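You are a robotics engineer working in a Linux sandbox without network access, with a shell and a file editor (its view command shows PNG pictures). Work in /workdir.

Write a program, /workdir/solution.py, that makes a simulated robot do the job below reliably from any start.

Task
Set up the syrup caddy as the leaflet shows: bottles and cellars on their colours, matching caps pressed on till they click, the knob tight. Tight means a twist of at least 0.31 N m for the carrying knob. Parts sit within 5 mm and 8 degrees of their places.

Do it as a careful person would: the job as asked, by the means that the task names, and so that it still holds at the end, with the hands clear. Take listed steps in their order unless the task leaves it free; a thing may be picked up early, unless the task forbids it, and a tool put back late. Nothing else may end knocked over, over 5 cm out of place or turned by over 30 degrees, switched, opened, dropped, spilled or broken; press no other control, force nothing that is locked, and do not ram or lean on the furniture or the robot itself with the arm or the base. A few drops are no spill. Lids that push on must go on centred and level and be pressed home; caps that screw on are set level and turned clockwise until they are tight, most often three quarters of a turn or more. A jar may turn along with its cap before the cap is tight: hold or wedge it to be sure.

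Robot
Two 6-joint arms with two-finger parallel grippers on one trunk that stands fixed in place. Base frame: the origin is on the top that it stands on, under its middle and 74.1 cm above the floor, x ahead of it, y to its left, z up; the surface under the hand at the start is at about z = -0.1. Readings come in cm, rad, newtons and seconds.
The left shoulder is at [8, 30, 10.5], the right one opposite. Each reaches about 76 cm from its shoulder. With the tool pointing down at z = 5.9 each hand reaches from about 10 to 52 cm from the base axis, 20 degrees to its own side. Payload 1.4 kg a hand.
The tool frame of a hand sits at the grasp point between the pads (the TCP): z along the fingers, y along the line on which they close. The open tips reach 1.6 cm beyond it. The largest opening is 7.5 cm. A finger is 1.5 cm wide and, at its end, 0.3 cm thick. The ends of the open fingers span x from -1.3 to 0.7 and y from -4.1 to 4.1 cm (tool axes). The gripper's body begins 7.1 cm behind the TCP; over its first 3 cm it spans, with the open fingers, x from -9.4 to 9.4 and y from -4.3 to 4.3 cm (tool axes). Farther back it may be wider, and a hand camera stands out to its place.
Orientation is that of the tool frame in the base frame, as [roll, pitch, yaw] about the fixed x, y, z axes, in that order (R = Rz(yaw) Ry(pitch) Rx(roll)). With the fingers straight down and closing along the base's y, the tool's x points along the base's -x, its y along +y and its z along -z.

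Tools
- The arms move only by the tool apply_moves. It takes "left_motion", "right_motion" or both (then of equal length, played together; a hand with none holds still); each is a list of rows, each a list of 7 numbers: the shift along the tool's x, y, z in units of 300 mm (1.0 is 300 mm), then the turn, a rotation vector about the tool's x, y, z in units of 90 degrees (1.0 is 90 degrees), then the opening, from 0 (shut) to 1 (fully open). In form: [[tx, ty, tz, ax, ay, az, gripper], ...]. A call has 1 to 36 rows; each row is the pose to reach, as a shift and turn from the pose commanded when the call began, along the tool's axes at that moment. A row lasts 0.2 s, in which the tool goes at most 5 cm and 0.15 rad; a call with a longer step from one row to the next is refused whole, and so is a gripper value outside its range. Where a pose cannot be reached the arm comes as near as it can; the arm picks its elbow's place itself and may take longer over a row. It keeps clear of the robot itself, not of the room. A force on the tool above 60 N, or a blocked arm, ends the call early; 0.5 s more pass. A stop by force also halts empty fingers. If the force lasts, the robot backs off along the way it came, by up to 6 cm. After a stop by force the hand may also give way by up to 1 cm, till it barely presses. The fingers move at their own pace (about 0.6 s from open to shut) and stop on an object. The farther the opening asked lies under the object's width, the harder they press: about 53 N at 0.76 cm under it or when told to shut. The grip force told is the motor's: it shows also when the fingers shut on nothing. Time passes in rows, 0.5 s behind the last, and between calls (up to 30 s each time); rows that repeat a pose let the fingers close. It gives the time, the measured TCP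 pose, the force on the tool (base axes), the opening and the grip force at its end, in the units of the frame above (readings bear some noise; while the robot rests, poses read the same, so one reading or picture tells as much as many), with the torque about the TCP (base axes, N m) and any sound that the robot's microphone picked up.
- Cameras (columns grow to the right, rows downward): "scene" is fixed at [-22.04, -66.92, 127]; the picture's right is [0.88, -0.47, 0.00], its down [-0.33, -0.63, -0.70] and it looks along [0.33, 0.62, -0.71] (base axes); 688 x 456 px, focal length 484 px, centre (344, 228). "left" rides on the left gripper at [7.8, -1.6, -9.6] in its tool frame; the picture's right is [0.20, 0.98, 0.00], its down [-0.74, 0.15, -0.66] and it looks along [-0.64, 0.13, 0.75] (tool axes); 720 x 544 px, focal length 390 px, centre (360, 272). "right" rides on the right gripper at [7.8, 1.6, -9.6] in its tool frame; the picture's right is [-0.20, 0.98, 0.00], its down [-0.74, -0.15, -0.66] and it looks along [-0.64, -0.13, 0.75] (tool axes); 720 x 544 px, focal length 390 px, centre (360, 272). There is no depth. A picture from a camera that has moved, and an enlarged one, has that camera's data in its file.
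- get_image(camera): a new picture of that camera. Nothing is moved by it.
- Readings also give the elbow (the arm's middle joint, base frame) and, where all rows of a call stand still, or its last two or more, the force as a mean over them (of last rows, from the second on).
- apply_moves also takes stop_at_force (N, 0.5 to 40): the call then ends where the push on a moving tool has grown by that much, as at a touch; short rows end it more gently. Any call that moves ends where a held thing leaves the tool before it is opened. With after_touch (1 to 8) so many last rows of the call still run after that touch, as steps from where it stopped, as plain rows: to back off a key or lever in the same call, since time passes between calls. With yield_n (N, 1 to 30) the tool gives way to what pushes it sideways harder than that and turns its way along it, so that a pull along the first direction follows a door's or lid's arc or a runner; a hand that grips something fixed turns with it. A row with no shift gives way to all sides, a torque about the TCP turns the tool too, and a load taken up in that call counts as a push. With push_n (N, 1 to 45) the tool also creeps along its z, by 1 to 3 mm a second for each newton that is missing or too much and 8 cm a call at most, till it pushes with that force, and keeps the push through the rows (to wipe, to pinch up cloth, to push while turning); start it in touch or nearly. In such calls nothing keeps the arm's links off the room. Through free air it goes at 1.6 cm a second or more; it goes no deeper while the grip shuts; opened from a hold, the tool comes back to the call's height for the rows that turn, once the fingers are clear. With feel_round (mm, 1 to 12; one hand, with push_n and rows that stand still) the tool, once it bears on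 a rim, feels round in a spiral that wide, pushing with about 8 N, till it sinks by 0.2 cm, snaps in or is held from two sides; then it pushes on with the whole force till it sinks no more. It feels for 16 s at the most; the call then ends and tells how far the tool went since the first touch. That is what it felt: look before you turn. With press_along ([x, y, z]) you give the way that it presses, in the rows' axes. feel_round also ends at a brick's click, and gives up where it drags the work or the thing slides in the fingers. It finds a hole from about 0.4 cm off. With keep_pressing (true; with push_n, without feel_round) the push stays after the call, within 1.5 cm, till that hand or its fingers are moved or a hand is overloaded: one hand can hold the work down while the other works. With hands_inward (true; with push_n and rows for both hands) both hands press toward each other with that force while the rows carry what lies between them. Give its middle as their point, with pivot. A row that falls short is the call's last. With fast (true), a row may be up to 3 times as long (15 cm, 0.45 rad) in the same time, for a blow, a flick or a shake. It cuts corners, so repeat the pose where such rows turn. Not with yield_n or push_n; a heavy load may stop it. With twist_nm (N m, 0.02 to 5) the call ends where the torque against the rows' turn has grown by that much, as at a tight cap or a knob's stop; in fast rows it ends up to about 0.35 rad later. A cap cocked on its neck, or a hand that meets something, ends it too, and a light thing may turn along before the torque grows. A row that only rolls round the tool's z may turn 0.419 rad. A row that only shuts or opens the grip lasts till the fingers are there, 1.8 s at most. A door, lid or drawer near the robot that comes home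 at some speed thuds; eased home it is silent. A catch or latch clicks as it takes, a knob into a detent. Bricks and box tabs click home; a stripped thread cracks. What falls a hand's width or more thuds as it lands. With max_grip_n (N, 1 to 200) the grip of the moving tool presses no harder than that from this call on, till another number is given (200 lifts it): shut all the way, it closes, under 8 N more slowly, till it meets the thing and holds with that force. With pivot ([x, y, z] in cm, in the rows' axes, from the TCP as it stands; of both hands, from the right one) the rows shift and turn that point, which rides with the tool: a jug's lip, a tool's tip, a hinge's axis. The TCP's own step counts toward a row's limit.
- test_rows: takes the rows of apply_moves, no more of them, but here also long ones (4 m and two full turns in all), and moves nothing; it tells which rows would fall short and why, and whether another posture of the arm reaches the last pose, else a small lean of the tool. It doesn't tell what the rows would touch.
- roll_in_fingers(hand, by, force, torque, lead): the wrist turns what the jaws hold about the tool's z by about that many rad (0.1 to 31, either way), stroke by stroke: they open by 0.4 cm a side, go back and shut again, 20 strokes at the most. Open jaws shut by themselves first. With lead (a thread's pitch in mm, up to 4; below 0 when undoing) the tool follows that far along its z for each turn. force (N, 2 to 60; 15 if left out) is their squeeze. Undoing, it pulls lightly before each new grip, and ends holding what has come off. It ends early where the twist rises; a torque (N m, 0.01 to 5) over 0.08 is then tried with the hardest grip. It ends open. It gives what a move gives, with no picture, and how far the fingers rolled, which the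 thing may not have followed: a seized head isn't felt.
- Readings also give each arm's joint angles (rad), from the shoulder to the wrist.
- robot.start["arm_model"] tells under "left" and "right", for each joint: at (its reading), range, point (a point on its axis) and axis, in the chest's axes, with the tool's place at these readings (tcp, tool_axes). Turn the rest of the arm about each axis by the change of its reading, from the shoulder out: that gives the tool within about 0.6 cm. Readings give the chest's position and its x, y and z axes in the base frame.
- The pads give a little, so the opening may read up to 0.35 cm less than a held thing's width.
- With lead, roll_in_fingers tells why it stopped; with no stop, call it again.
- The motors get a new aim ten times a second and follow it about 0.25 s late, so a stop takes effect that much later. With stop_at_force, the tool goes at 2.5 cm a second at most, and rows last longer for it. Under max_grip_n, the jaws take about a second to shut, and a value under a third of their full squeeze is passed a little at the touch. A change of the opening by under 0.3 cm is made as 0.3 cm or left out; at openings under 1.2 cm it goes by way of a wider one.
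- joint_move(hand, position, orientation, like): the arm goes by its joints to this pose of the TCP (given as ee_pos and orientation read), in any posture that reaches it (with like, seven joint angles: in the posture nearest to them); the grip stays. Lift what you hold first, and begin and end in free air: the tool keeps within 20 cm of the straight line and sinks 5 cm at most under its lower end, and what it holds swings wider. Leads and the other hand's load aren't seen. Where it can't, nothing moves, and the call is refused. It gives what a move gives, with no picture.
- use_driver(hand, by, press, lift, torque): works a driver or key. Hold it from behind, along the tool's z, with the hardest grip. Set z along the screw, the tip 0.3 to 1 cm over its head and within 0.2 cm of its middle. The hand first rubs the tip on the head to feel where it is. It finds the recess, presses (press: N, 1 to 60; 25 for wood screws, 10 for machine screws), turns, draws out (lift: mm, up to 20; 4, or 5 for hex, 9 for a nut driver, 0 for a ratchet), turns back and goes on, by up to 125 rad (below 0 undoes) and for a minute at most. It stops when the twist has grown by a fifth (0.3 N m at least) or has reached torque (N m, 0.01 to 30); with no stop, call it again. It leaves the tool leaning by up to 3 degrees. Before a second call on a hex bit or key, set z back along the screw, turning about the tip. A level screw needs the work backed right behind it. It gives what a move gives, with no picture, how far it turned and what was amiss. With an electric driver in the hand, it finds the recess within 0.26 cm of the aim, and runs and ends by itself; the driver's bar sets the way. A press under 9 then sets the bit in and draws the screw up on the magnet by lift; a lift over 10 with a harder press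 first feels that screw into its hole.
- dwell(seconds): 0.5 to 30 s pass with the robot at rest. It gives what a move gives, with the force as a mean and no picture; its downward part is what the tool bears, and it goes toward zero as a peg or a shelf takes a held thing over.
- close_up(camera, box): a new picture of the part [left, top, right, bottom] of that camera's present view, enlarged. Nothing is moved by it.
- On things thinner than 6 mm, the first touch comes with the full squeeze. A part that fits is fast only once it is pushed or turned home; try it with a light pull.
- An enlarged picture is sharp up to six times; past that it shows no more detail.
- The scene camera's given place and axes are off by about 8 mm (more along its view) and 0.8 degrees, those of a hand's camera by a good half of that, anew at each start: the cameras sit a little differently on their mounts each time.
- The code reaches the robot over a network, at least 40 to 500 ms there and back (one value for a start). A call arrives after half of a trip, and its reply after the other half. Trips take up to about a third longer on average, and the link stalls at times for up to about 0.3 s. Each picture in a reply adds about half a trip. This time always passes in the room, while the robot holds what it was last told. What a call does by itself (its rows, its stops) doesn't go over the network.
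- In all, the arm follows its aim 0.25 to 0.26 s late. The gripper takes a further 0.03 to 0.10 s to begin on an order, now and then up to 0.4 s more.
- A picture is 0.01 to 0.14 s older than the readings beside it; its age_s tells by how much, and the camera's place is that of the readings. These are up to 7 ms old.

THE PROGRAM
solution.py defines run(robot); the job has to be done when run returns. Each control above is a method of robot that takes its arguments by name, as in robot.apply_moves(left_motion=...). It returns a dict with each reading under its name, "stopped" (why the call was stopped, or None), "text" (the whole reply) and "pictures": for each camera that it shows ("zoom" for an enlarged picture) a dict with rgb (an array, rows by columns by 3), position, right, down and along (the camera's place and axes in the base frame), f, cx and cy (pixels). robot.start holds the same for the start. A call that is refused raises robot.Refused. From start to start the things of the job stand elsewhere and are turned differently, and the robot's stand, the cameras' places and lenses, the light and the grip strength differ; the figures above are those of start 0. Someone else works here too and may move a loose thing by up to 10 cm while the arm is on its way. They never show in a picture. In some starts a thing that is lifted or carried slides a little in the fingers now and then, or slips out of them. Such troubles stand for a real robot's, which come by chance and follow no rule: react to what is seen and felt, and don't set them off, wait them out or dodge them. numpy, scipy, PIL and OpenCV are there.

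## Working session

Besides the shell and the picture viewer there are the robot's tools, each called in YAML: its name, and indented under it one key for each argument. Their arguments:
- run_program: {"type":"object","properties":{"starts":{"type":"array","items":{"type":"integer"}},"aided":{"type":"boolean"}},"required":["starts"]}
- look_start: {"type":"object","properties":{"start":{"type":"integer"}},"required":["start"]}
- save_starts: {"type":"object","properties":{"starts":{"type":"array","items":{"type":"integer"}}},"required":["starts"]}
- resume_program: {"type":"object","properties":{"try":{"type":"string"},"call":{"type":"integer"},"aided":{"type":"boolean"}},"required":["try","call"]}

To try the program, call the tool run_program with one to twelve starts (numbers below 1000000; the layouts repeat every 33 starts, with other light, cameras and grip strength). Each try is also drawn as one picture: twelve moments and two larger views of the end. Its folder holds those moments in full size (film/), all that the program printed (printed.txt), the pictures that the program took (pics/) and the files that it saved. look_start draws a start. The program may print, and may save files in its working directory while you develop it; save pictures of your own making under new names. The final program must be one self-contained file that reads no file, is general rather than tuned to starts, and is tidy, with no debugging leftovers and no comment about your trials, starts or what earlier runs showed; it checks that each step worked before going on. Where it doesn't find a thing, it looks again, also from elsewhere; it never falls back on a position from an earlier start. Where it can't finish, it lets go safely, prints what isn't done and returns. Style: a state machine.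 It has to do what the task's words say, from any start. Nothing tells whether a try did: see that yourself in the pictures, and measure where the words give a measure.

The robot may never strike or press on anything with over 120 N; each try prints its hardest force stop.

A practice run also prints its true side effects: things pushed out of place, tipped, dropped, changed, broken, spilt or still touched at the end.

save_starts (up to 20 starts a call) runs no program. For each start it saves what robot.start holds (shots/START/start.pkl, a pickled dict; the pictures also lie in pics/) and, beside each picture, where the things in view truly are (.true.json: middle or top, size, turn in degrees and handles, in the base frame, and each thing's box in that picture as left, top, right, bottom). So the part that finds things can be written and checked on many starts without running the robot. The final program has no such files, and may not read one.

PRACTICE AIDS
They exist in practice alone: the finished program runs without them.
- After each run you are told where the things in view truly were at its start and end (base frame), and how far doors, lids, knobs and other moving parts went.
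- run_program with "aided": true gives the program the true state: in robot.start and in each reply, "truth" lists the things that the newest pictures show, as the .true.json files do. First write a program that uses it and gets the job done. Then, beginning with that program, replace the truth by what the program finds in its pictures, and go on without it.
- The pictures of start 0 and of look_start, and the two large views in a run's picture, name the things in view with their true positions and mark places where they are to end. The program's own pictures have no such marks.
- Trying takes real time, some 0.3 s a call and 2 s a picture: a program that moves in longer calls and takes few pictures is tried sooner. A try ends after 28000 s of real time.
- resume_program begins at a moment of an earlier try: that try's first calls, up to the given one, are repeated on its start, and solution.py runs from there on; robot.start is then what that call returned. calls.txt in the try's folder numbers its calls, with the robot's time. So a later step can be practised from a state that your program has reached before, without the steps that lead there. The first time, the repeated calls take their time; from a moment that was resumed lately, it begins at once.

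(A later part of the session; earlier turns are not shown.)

run_program:
  starts: [198,199,200,203,206,208,209,211,213,214,215,216]
  aided: true

```text
start 198: the program ran to its end; ended at 1300 s after 731 calls; force stops 0; side effects: none; picture: runs/050_start198/film.png
truly, at the start (base frame, cm): syrup caddy base middle [25.6, 1.6, 7.2], turned 27.0 degrees; maple syrup bottle middle [45.4, 19.2, 5.1], turned -89.0 degrees; cherry syrup bottle middle [45.1, 33.2, 5.1], turned -89.0 degrees; blueberry syrup bottle middle [45.2, 26.2, 5.1], turned -89.0 degrees; apple syrup bottle middle [38.9, 29.5, 5.1], turned -89.0 degrees; small salt cellar middle [25.0, 35.2, 4.0], turned -60.0 degrees; small pepper cellar middle [38.5, 35.6, 4.0], turned -45.0 degrees; guide plate middle [43.3, -23.8, 2.8], turned -86.0 degrees; short spacer middle [27.5, -21.6, 1.6], turned -152.0 degrees; long spacer middle [29.2, -15.9, 3.4], turned -150.0 degrees; hotcake sign middle [26.4, -29.6, 4.1], turned -86.0 degrees; yellow pour cap middle [33.1, 32.9, 2.0], turned -89.0 degrees; red pour cap middle [33.4, 18.9, 2.0], turned -89.0 degrees; blue pour cap middle [25.3, 24.9, 2.0], turned 60.0 degrees; green pour cap middle [24.7, 18.2, 2.0], turned 149.0 degrees; carrying knob middle [32.5, -31.1, 2.3], turned -86.0 degrees
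truly, at the end (base frame, cm): syrup caddy base middle [25.6, 1.5, 7.2], turned 26.0 degrees; maple syrup bottle middle [21.9, -4.4, 5.9], turned 173.0 degrees; cherry syrup bottle middle [32.5, 0.6, 5.9], turned -63.0 degrees; blueberry syrup bottle middle [19.3, 1.1, 5.9], turned -168.0 degrees; small salt cellar middle [27.7, -2.8, 4.8], turned -109.0 degrees; guide plate middle [26.0, 0.8, 5.3], turned 26.0 degrees; long spacer middle [26.0, 0.8, 10.0], turned -147.0 degrees; hotcake sign middle [22.5, 7.6, 4.9], turned 26.0 degrees; yellow pour cap middle [21.9, -4.4, 11.2], turned 170.0 degrees; red pour cap middle [32.5, 0.6, 11.2], turned -79.0 degrees; blue pour cap middle [19.3, 1.1, 11.2], turned -87.0 degrees; carrying knob middle [26.0, 0.8, 15.0], turned 4.0 degrees; teal t-shirt middle [29.9, -48.3, 2.1], its own corners (two of the hem, then the upper outer ends) [[27.5, -43.4, 0.2], [30.5, -48.7, 0.1], [23.8, -51.8, 0.0], [41.3, -43.7, 0.1]], the middle of its top edge [33.6, -52.8, 0.1], 22% lying open; red napkin middle [30.2, 52.9, 1.4], its own corners [[26.4, 55.7, 0.0], [22.7, 46.9, 1.3], [28.7, 38.5, 0.1], [41.6, 60.9, 0.0]], 37% lying open; brown drying tray middle [36.5, -24.3, 0.7], turned -86.0 degrees; grey drying tray middle [36.2, 26.0, 0.5], turned -89.0 degrees
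The knob is tight: 0.52 N m.
insert: the sign does not go in
The caddy is set up.

start 199: the program ran to its end; ended at 1210 s after 654 calls; force stops 0; side effects: none; picture: runs/050_start199/film.png
truly, at the start (base frame, cm): syrup caddy base middle [21.2, 6.8, 7.2], turned -3.0 degrees; maple syrup bottle middle [36.2, 27.9, 5.2], turned -84.0 degrees; cherry syrup bottle middle [34.7, 41.8, 5.2], turned -84.0 degrees; blueberry syrup bottle middle [35.5, 34.8, 5.2], turned -84.0 degrees; apple syrup bottle middle [28.8, 37.7, 5.2], turned -84.0 degrees; small salt cellar middle [16.2, 36.8, 4.1], turned -84.0 degrees; small pepper cellar middle [16.5, 42.3, 4.1], turned -84.0 degrees; guide plate middle [38.0, -15.3, 2.9], turned -82.0 degrees; short spacer middle [23.4, -12.1, 1.7], turned 59.0 degrees; long spacer middle [27.5, -19.8, 3.4], turned 127.0 degrees; hotcake sign middle [21.5, -22.2, 4.1], turned -82.0 degrees; yellow pour cap middle [18.5, 27.7, 2.0], turned 82.0 degrees; red pour cap middle [24.3, 26.6, 2.0], turned -84.0 degrees; blue pour cap middle [23.5, 33.6, 2.0], turned -84.0 degrees; green pour cap middle [29.9, 30.2, 2.0], turned -84.0 degrees; carrying knob middle [26.8, -26.2, 2.3], turned -30.0 degrees
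truly, at the end (base frame, cm): syrup caddy base middle [27.1, 9.5, 7.2], turned -11.0 degrees; maple syrup bottle middle [20.5, 7.2, 6.0], turned 129.0 degrees; cherry syrup bottle middle [32.1, 4.6, 6.0], turned -98.0 degrees; blueberry syrup bottle middle [21.7, 13.0, 6.0], turned 9.0 degrees; apple syrup bottle middle [33.3, 10.3, 6.0], turned -53.0 degrees; small salt cellar middle [26.2, 4.8, 4.9], turned 136.0 degrees; small pepper cellar middle [27.9, 12.8, 4.9], turned 95.0 degrees; guide plate middle [26.9, 8.7, 5.4], turned -12.0 degrees; long spacer middle [27.0, 8.7, 10.0], turned 161.0 degrees; hotcake sign middle [28.3, 16.2, 4.9], turned -11.0 degrees; yellow pour cap middle [20.5, 7.2, 11.2], turned -95.0 degrees; red pour cap middle [32.1, 4.6, 11.2], turned -89.0 degrees; blue pour cap middle [21.7, 13.0, 11.2], turned -157.0 degrees; green pour cap middle [33.3, 10.3, 11.2], turned -91.0 degrees; carrying knob middle [26.9, 8.7, 15.0], turned 38.0 degrees; teal t-shirt middle [26.4, -40.7, 2.2], its own corners (two of the hem, then the upper outer ends) [[23.6, -35.9, 0.3], [27.0, -41.0, 0.1], [20.6, -44.6, 0.1], [37.4, -35.1, 0.1]], the middle of its top edge [30.4, -44.9, 0.2], 22% lying open
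The knob is tight: 0.49 N m.
The caddy is set up.

start 200: the program ran to its end; ended at 1449 s after 698 calls; force stops 0; side effects: none; picture: runs/050_start200/film.png
truly, at the start (base frame, cm): syrup caddy base middle [31.9, 7.5, 6.6], turned 12.0 degrees; maple syrup bottle middle [44.2, 25.3, 4.5], turned -85.0 degrees; cherry syrup bottle middle [43.0, 39.2, 4.5], turned -85.0 degrees; blueberry syrup bottle middle [43.6, 32.3, 4.5], turned -85.0 degrees; apple syrup bottle middle [37.0, 35.2, 4.5], turned -85.0 degrees; small salt cellar middle [24.3, 34.6, 3.4], turned -85.0 degrees; small pepper cellar middle [25.0, 26.7, 3.4], turned -85.0 degrees; guide plate middle [45.6, -16.7, 2.2], turned -85.0 degrees; short spacer middle [35.6, -9.1, 1.0], turned -178.0 degrees; hotcake sign middle [28.7, -22.7, 3.5], turned -85.0 degrees; yellow pour cap middle [31.1, 38.2, 1.4], turned -85.0 degrees; red pour cap middle [31.0, 24.7, 1.4], turned 176.0 degrees; blue pour cap middle [31.7, 31.3, 1.4], turned -85.0 degrees; green pour cap middle [38.0, 27.8, 1.4], turned -85.0 degrees; carrying knob middle [27.2, -15.6, 1.7], turned 18.0 degrees; grey drying tray middle [34.7, 31.5, -0.1], turned -85.0 degrees
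truly, at the end (base frame, cm): syrup caddy base middle [32.3, 9.1, 6.6], turned 8.0 degrees; maple syrup bottle middle [27.0, 4.6, 5.3], turned 148.0 degrees; cherry syrup bottle middle [38.6, 6.2, 5.3], turned -77.0 degrees; blueberry syrup bottle middle [26.1, 10.5, 5.3], turned 20.0 degrees; apple syrup bottle middle [37.7, 12.2, 5.3], turned -31.0 degrees; small salt cellar middle [32.8, 4.2, 4.2], turned -145.0 degrees; small pepper cellar middle [31.7, 12.1, 4.2], turned -165.0 degrees; guide plate middle [32.4, 8.3, 4.7], turned 8.0 degrees; long spacer middle [32.3, 8.3, 9.4], turned 79.0 degrees; hotcake sign middle [31.4, 16.1, 4.3], turned -172.0 degrees; yellow pour cap middle [27.0, 4.6, 10.6], turned -151.0 degrees; red pour cap middle [38.6, 6.2, 10.6], turned -154.0 degrees; blue pour cap middle [26.1, 10.5, 10.6], turned -107.0 degrees; green pour cap middle [37.7, 12.2, 10.6], turned -77.0 degrees; carrying knob middle [32.4, 8.3, 14.4], turned 46.0 degrees; teal t-shirt middle [32.9, -43.1, 1.5], its own corners (two of the hem, then the upper outer ends) [[30.2, -38.2, -0.4], [33.6, -43.4, -0.5], [27.1, -46.9, -0.6], [44.0, -37.7, -0.5]], the middle of its top edge [36.8, -47.3, -0.5], 22% lying open
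The knob is tight: 0.53 N m.
insert: the sign does not go in
The caddy is set up.

start 203: the program ran to its end; ended at 1313 s after 720 calls; force stops 0; side effects: none; picture: runs/050_start203/film.png
truly, at the start (base frame, cm): syrup caddy base middle [21.0, 12.6, 6.5], turned -173.0 degrees; maple syrup bottle middle [35.8, 31.8, 4.4], turned -76.0 degrees; cherry syrup bottle middle [32.3, 45.4, 4.4], turned -76.0 degrees; blueberry syrup bottle middle [34.0, 38.6, 4.4], turned -76.0 degrees; apple syrup bottle middle [27.1, 40.4, 4.4], turned -76.0 degrees; small salt cellar middle [14.3, 34.2, 3.3], turned 89.0 degrees; small pepper cellar middle [22.7, 29.7, 3.3], turned 41.0 degrees; guide plate middle [39.7, -4.3, 2.1], turned -79.0 degrees; long spacer middle [29.8, -12.5, 2.7], turned -159.0 degrees; hotcake sign middle [28.3, -19.2, 3.4], turned -76.0 degrees; yellow pour cap middle [18.5, 44.1, 1.3], turned 134.0 degrees; red pour cap middle [16.9, 24.7, 1.3], turned -73.0 degrees; blue pour cap middle [12.3, 42.4, 1.3], turned -101.0 degrees; green pour cap middle [19.7, 37.0, 1.3], turned -54.0 degrees; carrying knob middle [34.1, -21.5, 1.6], turned 26.0 degrees; red napkin middle [13.4, 61.2, 0.7], its own corners [[9.1, 63.0, -0.7], [7.4, 53.7, 0.6], [15.1, 46.8, -0.6], [22.6, 71.6, -0.7]], 37% lying open
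truly, at the end (base frame, cm): syrup caddy base middle [20.9, 12.7, 6.5], turned -174.0 degrees; maple syrup bottle middle [26.4, 17.1, 5.2], turned -33.0 degrees; cherry syrup bottle middle [14.4, 16.2, 5.2], turned -139.0 degrees; blueberry syrup bottle middle [26.9, 10.9, 5.2], turned -168.0 degrees; small salt cellar middle [20.3, 17.4, 4.1], turned 94.0 degrees; guide plate middle [20.8, 13.5, 4.6], turned 5.0 degrees; long spacer middle [20.9, 13.5, 9.3], turned -160.0 degrees; yellow pour cap middle [26.4, 17.1, 10.5], turned 77.0 degrees; red pour cap middle [14.4, 16.2, 10.5], turned 128.0 degrees; blue pour cap middle [26.9, 10.9, 10.5], turned -179.0 degrees; green pour cap middle [15.3, 9.9, 10.5], turned 139.0 degrees; carrying knob middle [20.8, 13.5, 14.3], turned 41.0 degrees; teal t-shirt middle [35.9, -37.5, 1.4], its own corners (two of the hem, then the upper outer ends) [[32.4, -33.2, -0.5], [36.6, -37.7, -0.6], [30.7, -42.2, -0.7], [46.0, -30.4, -0.6]], the middle of its top edge [40.4, -41.0, -0.6], 22% lying open; grey drying tray middle [25.6, 36.3, -0.2], turned -76.0 degrees; red napkin middle [13.4, 61.2, 0.7], its own corners [[9.1, 63.0, -0.7], [7.4, 53.7, 0.6], [15.1, 46.8, -0.6], [22.6, 71.6, -0.7]], 37% lying open; brown drying tray middle [37.5, -12.3, 0.0], turned -76.0 degrees
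pick: the fingers did not get the knob
The knob is tight: 0.66 N m.
insert: the yellow bottle does not go in
The caddy is set up.

start 206: the program ran to its end; ended at 1501 s after 750 calls; force stops 0; side effects: none; picture: runs/050_start206/film.png
truly, at the start (base frame, cm): syrup caddy base middle [37.8, 9.6, 6.9], turned 20.0 degrees; maple syrup bottle middle [44.0, 26.9, 4.9], turned -82.0 degrees; cherry syrup bottle middle [42.0, 40.8, 4.9], turned -82.0 degrees; blueberry syrup bottle middle [44.6, 34.3, 4.9], turned 95.0 degrees; apple syrup bottle middle [36.3, 36.4, 4.9], turned -82.0 degrees; small salt cellar middle [23.6, 35.1, 3.8], turned -82.0 degrees; small pepper cellar middle [24.8, 27.2, 3.8], turned -82.0 degrees; guide plate middle [47.9, -15.0, 2.6], turned -82.0 degrees; short spacer middle [37.9, -15.6, 1.4], turned 48.0 degrees; hotcake sign middle [31.4, -21.9, 3.8], turned -82.0 degrees; yellow pour cap middle [30.1, 39.0, 1.7], turned -82.0 degrees; red pour cap middle [26.2, 22.1, 1.7], turned 107.0 degrees; blue pour cap middle [31.1, 32.1, 1.7], turned -82.0 degrees; green pour cap middle [32.8, 26.0, 1.7], turned 18.0 degrees; carrying knob middle [37.7, -23.0, 2.0], turned -82.0 degrees; grey drying tray middle [34.1, 32.6, 0.2], turned -82.0 degrees
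truly, at the end (base frame, cm): syrup caddy base middle [37.9, 9.4, 6.9], turned 20.0 degrees; maple syrup bottle middle [33.6, 3.8, 5.7], turned 180.0 degrees; cherry syrup bottle middle [44.9, 7.6, 5.7], turned -145.0 degrees; blueberry syrup bottle middle [31.6, 9.6, 5.7], turned 54.0 degrees; small salt cellar middle [39.7, 4.9, 4.6], turned 169.0 degrees; guide plate middle [38.2, 8.6, 5.1], turned 20.0 degrees; long spacer middle [38.2, 8.7, 9.7], turned -105.0 degrees; hotcake sign middle [35.5, 15.8, 4.6], turned -159.0 degrees; yellow pour cap middle [33.6, 3.8, 10.9], turned 98.0 degrees; red pour cap middle [44.9, 7.6, 10.9], turned -165.0 degrees; blue pour cap middle [31.6, 9.6, 10.9], turned -73.0 degrees; carrying knob middle [38.2, 8.6, 14.7], turned -30.0 degrees; teal t-shirt middle [36.9, -42.0, 1.9], its own corners (two of the hem, then the upper outer ends) [[33.9, -37.3, 0.0], [37.5, -42.3, -0.1], [31.2, -46.1, -0.2], [47.6, -36.0, -0.2]], the middle of its top edge [41.0, -46.0, -0.1], 22% lying open; red napkin middle [24.9, 58.5, 1.1], its own corners [[20.8, 60.8, -0.3], [18.1, 51.7, 1.0], [25.1, 44.0, -0.1], [35.2, 67.9, -0.3]], 37% lying open; grey drying tray middle [34.1, 32.5, 0.2], turned -82.0 degrees; brown drying tray middle [41.2, -15.9, 0.5], turned -82.0 degrees
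pick: stopped in row 7 (left hand): the held thing left the tool; the commanded pose is now the measured one
pick: things are not where they were
The knob is tight: 0.49 N m.
insert: the sign jams on its way in
The caddy is set up.

start 208: the program ran to its end; ended at 1242 s after 676 calls; force stops 0; side effects: none; picture: runs/050_start208/film.png
truly, at the start (base frame, cm): syrup caddy base middle [26.3, 2.9, 6.3], turned -171.0 degrees; maple syrup bottle middle [42.8, 20.4, 4.3], turned -88.0 degrees; cherry syrup bottle middle [42.2, 34.4, 4.3], turned -88.0 degrees; blueberry syrup bottle middle [42.5, 27.4, 4.3], turned -88.0 degrees; apple syrup bottle middle [36.1, 30.7, 4.3], turned -88.0 degrees; small salt cellar middle [23.3, 30.7, 3.2], turned -88.0 degrees; small pepper cellar middle [22.8, 25.2, 3.2], turned 131.0 degrees; guide plate middle [43.0, -19.6, 2.0], turned -89.0 degrees; short spacer middle [25.1, -18.5, 0.8], turned 11.0 degrees; long spacer middle [26.9, -14.0, 2.5], turned -5.0 degrees; hotcake sign middle [25.8, -24.6, 3.2], turned -89.0 degrees; yellow pour cap middle [30.2, 34.0, 1.1], turned -88.0 degrees; red pour cap middle [30.8, 20.0, 1.1], turned -88.0 degrees; blue pour cap middle [29.9, 27.8, 1.1], turned -86.0 degrees; green pour cap middle [36.8, 18.2, 1.1], turned -70.0 degrees; carrying knob middle [31.9, -26.4, 1.4], turned -89.0 degrees
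truly, at the end (base frame, cm): syrup caddy base middle [26.3, 2.8, 6.3], turned -171.0 degrees; maple syrup bottle middle [31.4, 7.5, 5.1], turned -27.0 degrees; cherry syrup bottle middle [19.8, 5.7, 5.1], turned 14.0 degrees; blueberry syrup bottle middle [32.3, 1.4, 5.1], turned -11.0 degrees; apple syrup bottle middle [20.7, -0.4, 5.1], turned -133.0 degrees; small salt cellar middle [25.6, 7.8, 4.0], turned 175.0 degrees; small pepper cellar middle [26.7, -0.3, 4.0], turned 140.0 degrees; guide plate middle [26.1, 3.7, 4.5], turned 9.0 degrees; long spacer middle [26.2, 3.7, 9.1], turned 48.0 degrees; hotcake sign middle [27.3, -3.9, 4.0], turned -170.0 degrees; yellow pour cap middle [31.4, 7.5, 10.3], turned -19.0 degrees; red pour cap middle [19.8, 5.7, 10.3], turned -147.0 degrees; blue pour cap middle [32.3, 1.4, 10.3], turned -129.0 degrees; green pour cap middle [20.7, -0.4, 10.3], turned -86.0 degrees; carrying knob middle [26.1, 3.7, 14.1], turned -22.0 degrees; teal t-shirt middle [30.6, -46.9, 1.3], its own corners (two of the hem, then the upper outer ends) [[28.0, -42.0, -0.6], [31.3, -47.3, -0.7], [24.7, -50.6, -0.8], [41.8, -41.8, -0.8]], the middle of its top edge [34.4, -51.2, -0.7], 22% lying open
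The knob is tight: 0.49 N m.
line_up: stopped in row 3 (left hand): the held thing left the tool; the commanded pose is now the measured one
The caddy is set up.

start 209: the program ran to its end; ended at 1207 s after 682 calls; force stops 0; side effects: none; picture: runs/050_start209/film.png
truly, at the start (base frame, cm): syrup caddy base middle [30.1, 7.7, 6.9], turned -89.0 degrees; maple syrup bottle middle [45.2, 24.4, 4.9], turned -87.0 degrees; cherry syrup bottle middle [45.8, 39.8, 4.9], turned 137.0 degrees; blueberry syrup bottle middle [47.0, 32.0, 4.9], turned 6.0 degrees; apple syrup bottle middle [38.3, 34.5, 4.9], turned -87.0 degrees; small salt cellar middle [25.6, 34.3, 3.8], turned -87.0 degrees; small pepper cellar middle [24.7, 24.4, 3.8], turned 8.0 degrees; guide plate middle [45.1, -19.1, 2.6], turned -87.0 degrees; short spacer middle [34.1, -21.4, 1.4], turned -146.0 degrees; long spacer middle [26.8, -14.5, 3.1], turned -99.0 degrees; hotcake sign middle [28.1, -24.6, 3.8], turned -87.0 degrees; yellow pour cap middle [25.2, 39.5, 1.7], turned 120.0 degrees; red pour cap middle [33.2, 23.7, 1.7], turned -87.0 degrees; blue pour cap middle [32.8, 30.7, 1.7], turned -87.0 degrees; green pour cap middle [39.0, 27.0, 1.7], turned -87.0 degrees; carrying knob middle [33.6, -12.1, 2.0], turned 88.0 degrees
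truly, at the end (base frame, cm): syrup caddy base middle [30.1, 8.9, 6.9], turned -90.0 degrees; maple syrup bottle middle [26.1, 14.9, 5.7], turned -117.0 degrees; cherry syrup bottle middle [26.3, 3.1, 5.7], turned 31.0 degrees; blueberry syrup bottle middle [32.3, 14.7, 5.7], turned -24.0 degrees; apple syrup bottle middle [32.2, 3.1, 5.7], turned -143.0 degrees; small salt cellar middle [25.4, 8.8, 4.6], turned 115.0 degrees; small pepper cellar middle [33.1, 8.8, 4.6], turned 61.0 degrees; guide plate middle [29.3, 8.9, 5.1], turned -90.0 degrees; long spacer middle [29.3, 8.8, 9.7], turned -41.0 degrees; hotcake sign middle [37.0, 8.9, 4.6], turned -90.0 degrees; yellow pour cap middle [26.1, 14.9, 10.9], turned -76.0 degrees; red pour cap middle [26.3, 3.1, 10.9], turned 17.0 degrees; blue pour cap middle [32.3, 14.7, 10.9], turned -64.0 degrees; green pour cap middle [32.2, 3.1, 10.9], turned -117.0 degrees; carrying knob middle [29.3, 8.9, 14.7], turned 112.0 degrees; teal t-shirt middle [31.9, -43.6, 1.9], its own corners (two of the hem, then the upper outer ends) [[29.3, -38.7, 0.0], [32.5, -44.0, -0.2], [25.9, -47.2, -0.2], [43.2, -38.6, -0.2]], the middle of its top edge [35.7, -48.0, -0.1], 22% lying open
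The knob is tight: 0.53 N m.
The caddy is set up.

start 211: the program ran to its end; ended at 1414 s after 736 calls; force stops 0; side effects: none; picture: runs/050_start211/film.png
truly, at the start (base frame, cm): syrup caddy base middle [32.9, -2.2, 6.5], turned -102.0 degrees; maple syrup bottle middle [47.5, 11.2, 4.4], turned -101.0 degrees; cherry syrup bottle middle [50.2, 25.0, 4.4], turned -101.0 degrees; blueberry syrup bottle middle [48.9, 18.1, 4.4], turned -101.0 degrees; apple syrup bottle middle [43.4, 22.8, 4.4], turned -101.0 degrees; small salt cellar middle [29.9, 25.0, 3.3], turned -96.0 degrees; small pepper cellar middle [27.7, 15.8, 3.3], turned 177.0 degrees; guide plate middle [37.2, -29.5, 2.1], turned -101.0 degrees; short spacer middle [20.0, -20.1, 0.9], turned 134.0 degrees; long spacer middle [24.0, -28.3, 2.7], turned 49.0 degrees; hotcake sign middle [19.4, -30.6, 3.4], turned -101.0 degrees; yellow pour cap middle [38.4, 27.3, 1.3], turned -101.0 degrees; red pour cap middle [35.7, 13.6, 1.3], turned -101.0 degrees; blue pour cap middle [37.1, 20.4, 1.3], turned -101.0 degrees; green pour cap middle [42.2, 15.3, 1.3], turned -101.0 degrees; carrying knob middle [22.9, -34.5, 1.6], turned 4.0 degrees
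truly, at the end (base frame, cm): syrup caddy base middle [32.9, -2.2, 6.5], turned -102.0 degrees; maple syrup bottle middle [30.5, 4.4, 5.2], turned -135.0 degrees; cherry syrup bottle middle [27.9, -7.1, 5.2], turned -147.0 degrees; blueberry syrup bottle middle [36.4, 3.1, 5.2], turned -131.0 degrees; apple syrup bottle middle [33.7, -8.4, 5.2], turned -136.0 degrees; small salt cellar middle [28.2, -1.0, 4.1], turned 123.0 degrees; small pepper cellar middle [35.8, -2.9, 4.1], turned -143.0 degrees; guide plate middle [32.1, -2.0, 4.6], turned -103.0 degrees; long spacer middle [32.0, -2.0, 9.3], turned 104.0 degrees; hotcake sign middle [39.4, -3.6, 4.2], turned -102.0 degrees; yellow pour cap middle [30.5, 4.4, 10.5], turned -107.0 degrees; red pour cap middle [27.9, -7.1, 10.5], turned -57.0 degrees; blue pour cap middle [36.4, 3.1, 10.5], turned -60.0 degrees; green pour cap middle [33.7, -8.4, 10.5], turned -136.0 degrees; carrying knob middle [32.1, -2.0, 14.3], turned 94.0 degrees; teal t-shirt middle [17.8, -51.4, 1.4], its own corners (two of the hem, then the upper outer ends) [[16.5, -46.0, -0.5], [18.3, -51.9, -0.6], [11.1, -53.4, -0.7], [29.9, -49.3, -0.6]], the middle of its top edge [20.3, -56.5, -0.6], 22% lying open
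The knob is tight: 0.56 N m.
insert: the sign jams on its way in
insert: the sign jams on its way in
check: the sign is not on its seat
The caddy is set up.

start 213: the program ran to its end; ended at 1218 s after 657 calls; force stops 0; side effects: none; picture: runs/050_start213/film.png
truly, at the start (base frame, cm): syrup caddy base middle [37.0, 5.9, 6.9], turned -79.0 degrees; maple syrup bottle middle [45.0, 23.1, 4.9], turned -86.0 degrees; cherry syrup bottle middle [44.0, 37.1, 4.9], turned -86.0 degrees; blueberry syrup bottle middle [44.5, 30.1, 4.9], turned -86.0 degrees; apple syrup bottle middle [38.0, 33.1, 4.9], turned -86.0 degrees; small salt cellar middle [26.1, 19.3, 3.8], turned 84.0 degrees; small pepper cellar middle [39.6, 20.2, 3.8], turned -18.0 degrees; guide plate middle [45.2, -19.6, 2.6], turned -86.0 degrees; short spacer middle [31.9, -15.0, 1.4], turned -85.0 degrees; long spacer middle [34.0, -20.3, 3.1], turned -86.0 degrees; hotcake sign middle [28.3, -25.2, 3.8], turned -86.0 degrees; yellow pour cap middle [32.1, 36.2, 1.7], turned -86.0 degrees; red pour cap middle [25.6, 27.3, 1.7], turned 45.0 degrees; blue pour cap middle [31.7, 30.9, 1.7], turned -166.0 degrees; green pour cap middle [38.8, 25.7, 1.7], turned -86.0 degrees; carrying knob middle [34.4, -26.8, 2.0], turned -86.0 degrees
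truly, at the end (base frame, cm): syrup caddy base middle [37.2, 5.5, 6.9], turned -81.0 degrees; maple syrup bottle middle [32.2, 10.6, 5.7], turned -103.0 degrees; cherry syrup bottle middle [34.2, -0.8, 5.7], turned -168.0 degrees; blueberry syrup bottle middle [38.2, 11.7, 5.7], turned 26.0 degrees; apple syrup bottle middle [40.4, -0.1, 5.7], turned -114.0 degrees; small salt cellar middle [32.3, 4.6, 4.6], turned -19.0 degrees; small pepper cellar middle [40.1, 6.0, 4.6], turned 150.0 degrees; guide plate middle [36.3, 5.4, 5.1], turned -81.0 degrees; long spacer middle [36.3, 5.4, 9.7], turned -83.0 degrees; hotcake sign middle [43.9, 6.7, 4.6], turned -80.0 degrees; yellow pour cap middle [32.2, 10.6, 10.9], turned -84.0 degrees; red pour cap middle [34.2, -0.8, 10.9], turned -12.0 degrees; blue pour cap middle [38.2, 11.7, 10.9], turned -169.0 degrees; green pour cap middle [40.4, -0.1, 10.9], turned -120.0 degrees; carrying knob middle [36.3, 5.4, 14.7], turned -37.0 degrees; teal t-shirt middle [32.6, -45.1, 1.9], its own corners (two of the hem, then the upper outer ends) [[29.9, -40.2, 0.0], [33.2, -45.4, -0.2], [26.6, -48.8, -0.2], [43.7, -39.9, -0.2]], the middle of its top edge [36.4, -49.4, -0.1], 22% lying open
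The knob is tight: 0.49 N m.
The caddy is set up.

start 214: the program ran to its end; ended at 2304 s after 810 calls; force stops 0; side effects: none; picture: runs/050_start214/film.png
truly, at the start (base frame, cm): syrup caddy base middle [26.4, 8.1, 7.2], turned 8.0 degrees; maple syrup bottle middle [42.0, 27.7, 5.2], turned -79.0 degrees; cherry syrup bottle middle [39.3, 41.5, 5.2], turned -79.0 degrees; blueberry syrup bottle middle [40.6, 34.6, 5.2], turned -79.0 degrees; apple syrup bottle middle [29.3, 40.5, 5.2], turned -152.0 degrees; small salt cellar middle [21.2, 34.8, 4.1], turned -79.0 degrees; small pepper cellar middle [24.1, 28.4, 4.1], turned -165.0 degrees; guide plate middle [45.8, -9.8, 2.9], turned -81.0 degrees; short spacer middle [32.4, -12.9, 1.7], turned -135.0 degrees; long spacer middle [37.4, -18.0, 3.4], turned -78.0 degrees; hotcake sign middle [32.5, -23.7, 4.1], turned -78.0 degrees; yellow pour cap middle [22.2, 40.2, 2.0], turned 122.0 degrees; red pour cap middle [29.7, 23.2, 2.0], turned 170.0 degrees; blue pour cap middle [28.9, 32.2, 2.0], turned -79.0 degrees; green pour cap middle [34.5, 33.7, 2.0], turned 107.0 degrees; carrying knob middle [42.0, -25.1, 2.3], turned -132.0 degrees
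truly, at the end (base frame, cm): syrup caddy base middle [26.5, 8.1, 7.2], turned 6.0 degrees; maple syrup bottle middle [21.0, 3.6, 6.0], turned 154.0 degrees; small salt cellar middle [27.1, 3.2, 4.9], turned -111.0 degrees; guide plate middle [26.6, 7.3, 5.4], turned 6.0 degrees; hotcake sign middle [32.5, -23.7, 4.1], turned -78.0 degrees; yellow pour cap middle [22.9, 40.7, 2.4], turned 126.0 degrees; carrying knob middle [26.6, 7.3, 15.0], turned -26.0 degrees; red napkin middle [21.2, 58.2, 1.4], its own corners [[17.0, 60.3, 0.0], [14.8, 51.0, 1.3], [22.2, 43.8, 0.1], [30.9, 68.1, 0.0]], 37% lying open; teal t-shirt middle [38.7, -41.5, 2.1], its own corners (two of the hem, then the upper outer ends) [[35.4, -37.0, 0.3], [39.3, -41.7, 0.1], [33.3, -45.9, 0.1], [49.1, -34.9, 0.1]], the middle of its top edge [43.0, -45.2, 0.1], 22% lying open; grey drying tray middle [31.8, 32.8, 0.5], turned -79.0 degrees; brown drying tray middle [41.8, -17.1, 0.8], turned -78.0 degrees
The knob is tight: 0.49 N m.
pick: things are not where they were
pick: stopped in row 7 (left hand): the held thing left the tool; the commanded pose is now the measured one
line_up: the yellow cap does not sit in the fingers as it should
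line_up: the yellow cap does not sit in the fingers as it should
pick: things are not where they were
pick: things are not where they were
pick: the yellow cap was not found
pick: the yellow cap was not found
pick: things are not where they were
pick: the yellow cap was not found
Not done: the yellow cap is not in its place.
Not done: the sign is not in its place.

start 215: the program ran to its end; ended at 1252 s after 677 calls; force stops 0; side effects: none; picture: runs/050_start215/film.png
truly, at the start (base frame, cm): syrup caddy base middle [29.4, 4.0, 6.6], turned -105.0 degrees; maple syrup bottle middle [41.7, 21.1, 4.5], turned -91.0 degrees; cherry syrup bottle middle [42.0, 35.1, 4.5], turned -91.0 degrees; blueberry syrup bottle middle [41.8, 28.1, 4.5], turned -91.0 degrees; apple syrup bottle middle [35.6, 31.7, 4.5], turned -91.0 degrees; small salt cellar middle [24.7, 36.0, 3.4], turned 34.0 degrees; small pepper cellar middle [29.0, 19.4, 3.4], turned 118.0 degrees; guide plate middle [39.5, -26.7, 2.2], turned 1.0 degrees; short spacer middle [29.5, -14.0, 1.0], turned 135.0 degrees; long spacer middle [20.0, -15.6, 2.8], turned 43.0 degrees; hotcake sign middle [20.6, -26.9, 3.5], turned -89.0 degrees; yellow pour cap middle [30.0, 35.4, 1.4], turned -91.0 degrees; red pour cap middle [21.7, 30.1, 1.4], turned -149.0 degrees; blue pour cap middle [27.5, 26.4, 1.4], turned -3.0 degrees; green pour cap middle [35.8, 19.7, 1.4], turned -171.0 degrees; carrying knob middle [26.6, -28.8, 1.7], turned -89.0 degrees
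truly, at the end (base frame, cm): syrup caddy base middle [29.4, 4.0, 6.6], turned -105.0 degrees; maple syrup bottle middle [27.3, 10.9, 5.3], turned -129.0 degrees; cherry syrup bottle middle [24.1, -0.7, 5.3], turned 169.0 degrees; blueberry syrup bottle middle [33.1, 9.0, 5.3], turned 66.0 degrees; apple syrup bottle middle [29.9, -2.3, 5.3], turned -148.0 degrees; small salt cellar middle [24.6, 5.3, 4.2], turned -148.0 degrees; small pepper cellar middle [32.3, 3.2, 4.2], turned 168.0 degrees; guide plate middle [28.6, 4.2, 4.7], turned 73.0 degrees; long spacer middle [28.5, 4.2, 9.3], turned 102.0 degrees; hotcake sign middle [35.8, 2.1, 4.3], turned -105.0 degrees; yellow pour cap middle [27.3, 10.9, 10.6], turned 140.0 degrees; red pour cap middle [24.1, -0.7, 10.6], turned 59.0 degrees; blue pour cap middle [33.1, 9.0, 10.6], turned 20.0 degrees; green pour cap middle [29.9, -2.3, 10.6], turned -155.0 degrees; carrying knob middle [28.6, 4.2, 14.3], turned -53.0 degrees; teal t-shirt middle [23.1, -45.7, 1.5], its own corners (two of the hem, then the upper outer ends) [[20.9, -40.6, -0.4], [23.7, -46.1, -0.5], [16.9, -48.8, -0.6], [34.7, -41.6, -0.6]], the middle of its top edge [26.5, -50.3, -0.5], 22% lying open
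pick: things are not where they were
The knob is tight: 0.52 N m.
The caddy is set up.

start 216: the program ran to its end; ended at 1263 s after 695 calls; force stops 0; side effects: none; picture: runs/050_start216/film.png
truly, at the start (base frame, cm): syrup caddy base middle [23.0, -23.2, 7.1], turned -113.0 degrees; maple syrup bottle middle [44.7, -10.9, 5.0], turned -103.0 degrees; cherry syrup bottle middle [47.9, 2.7, 5.0], turned -103.0 degrees; blueberry syrup bottle middle [46.3, -4.1, 5.0], turned -103.0 degrees; apple syrup bottle middle [40.9, 0.7, 5.0], turned -103.0 degrees; small salt cellar middle [29.5, 6.2, 3.9], turned 31.0 degrees; small pepper cellar middle [28.7, -3.3, 3.9], turned -136.0 degrees; guide plate middle [32.8, -50.7, 2.7], turned -104.0 degrees; short spacer middle [23.3, -42.6, 1.5], turned 11.0 degrees; long spacer middle [18.0, -56.3, 3.3], turned -151.0 degrees; hotcake sign middle [14.9, -50.9, 4.0], turned -104.0 degrees; yellow pour cap middle [36.2, 5.4, 1.9], turned -103.0 degrees; red pour cap middle [33.0, -8.2, 1.9], turned -103.0 degrees; blue pour cap middle [34.6, -1.4, 1.9], turned -103.0 degrees; green pour cap middle [39.5, -6.6, 1.9], turned -103.0 degrees; carrying knob middle [17.2, -40.8, 2.2], turned 138.0 degrees
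truly, at the end (base frame, cm): syrup caddy base middle [22.9, -22.9, 7.1], turned -117.0 degrees; maple syrup bottle middle [22.4, -15.8, 5.8], turned -121.0 degrees; cherry syrup bottle middle [16.8, -26.4, 5.8], turned -149.0 degrees; blueberry syrup bottle middle [27.5, -18.7, 5.8], turned -137.0 degrees; apple syrup bottle middle [22.2, -29.1, 5.8], turned -81.0 degrees; small salt cellar middle [18.7, -20.8, 4.7], turned -26.0 degrees; small pepper cellar middle [25.7, -24.1, 4.7], turned 100.0 degrees; guide plate middle [22.2, -22.5, 5.2], turned -117.0 degrees; long spacer middle [22.2, -22.6, 9.9], turned -74.0 degrees; hotcake sign middle [29.1, -26.0, 4.8], turned 63.0 degrees; red pour cap middle [16.8, -26.4, 11.1], turned -66.0 degrees; blue pour cap middle [27.5, -18.7, 11.1], turned -108.0 degrees; green pour cap middle [22.2, -29.1, 11.1], turned 175.0 degrees; carrying knob middle [22.2, -22.5, 14.9], turned -124.0 degrees; brown drying tray middle [26.2, -49.1, 0.6], turned -104.0 degrees; red napkin middle [39.4, 25.4, 1.3], its own corners [[36.5, 29.1, -0.1], [30.6, 21.6, 1.2], [34.2, 11.9, 0.0], [52.5, 30.2, -0.1]], 37% lying open
The knob is tight: 0.53 N m.
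insert: the green bottle does not go in
The caddy is set up.
```

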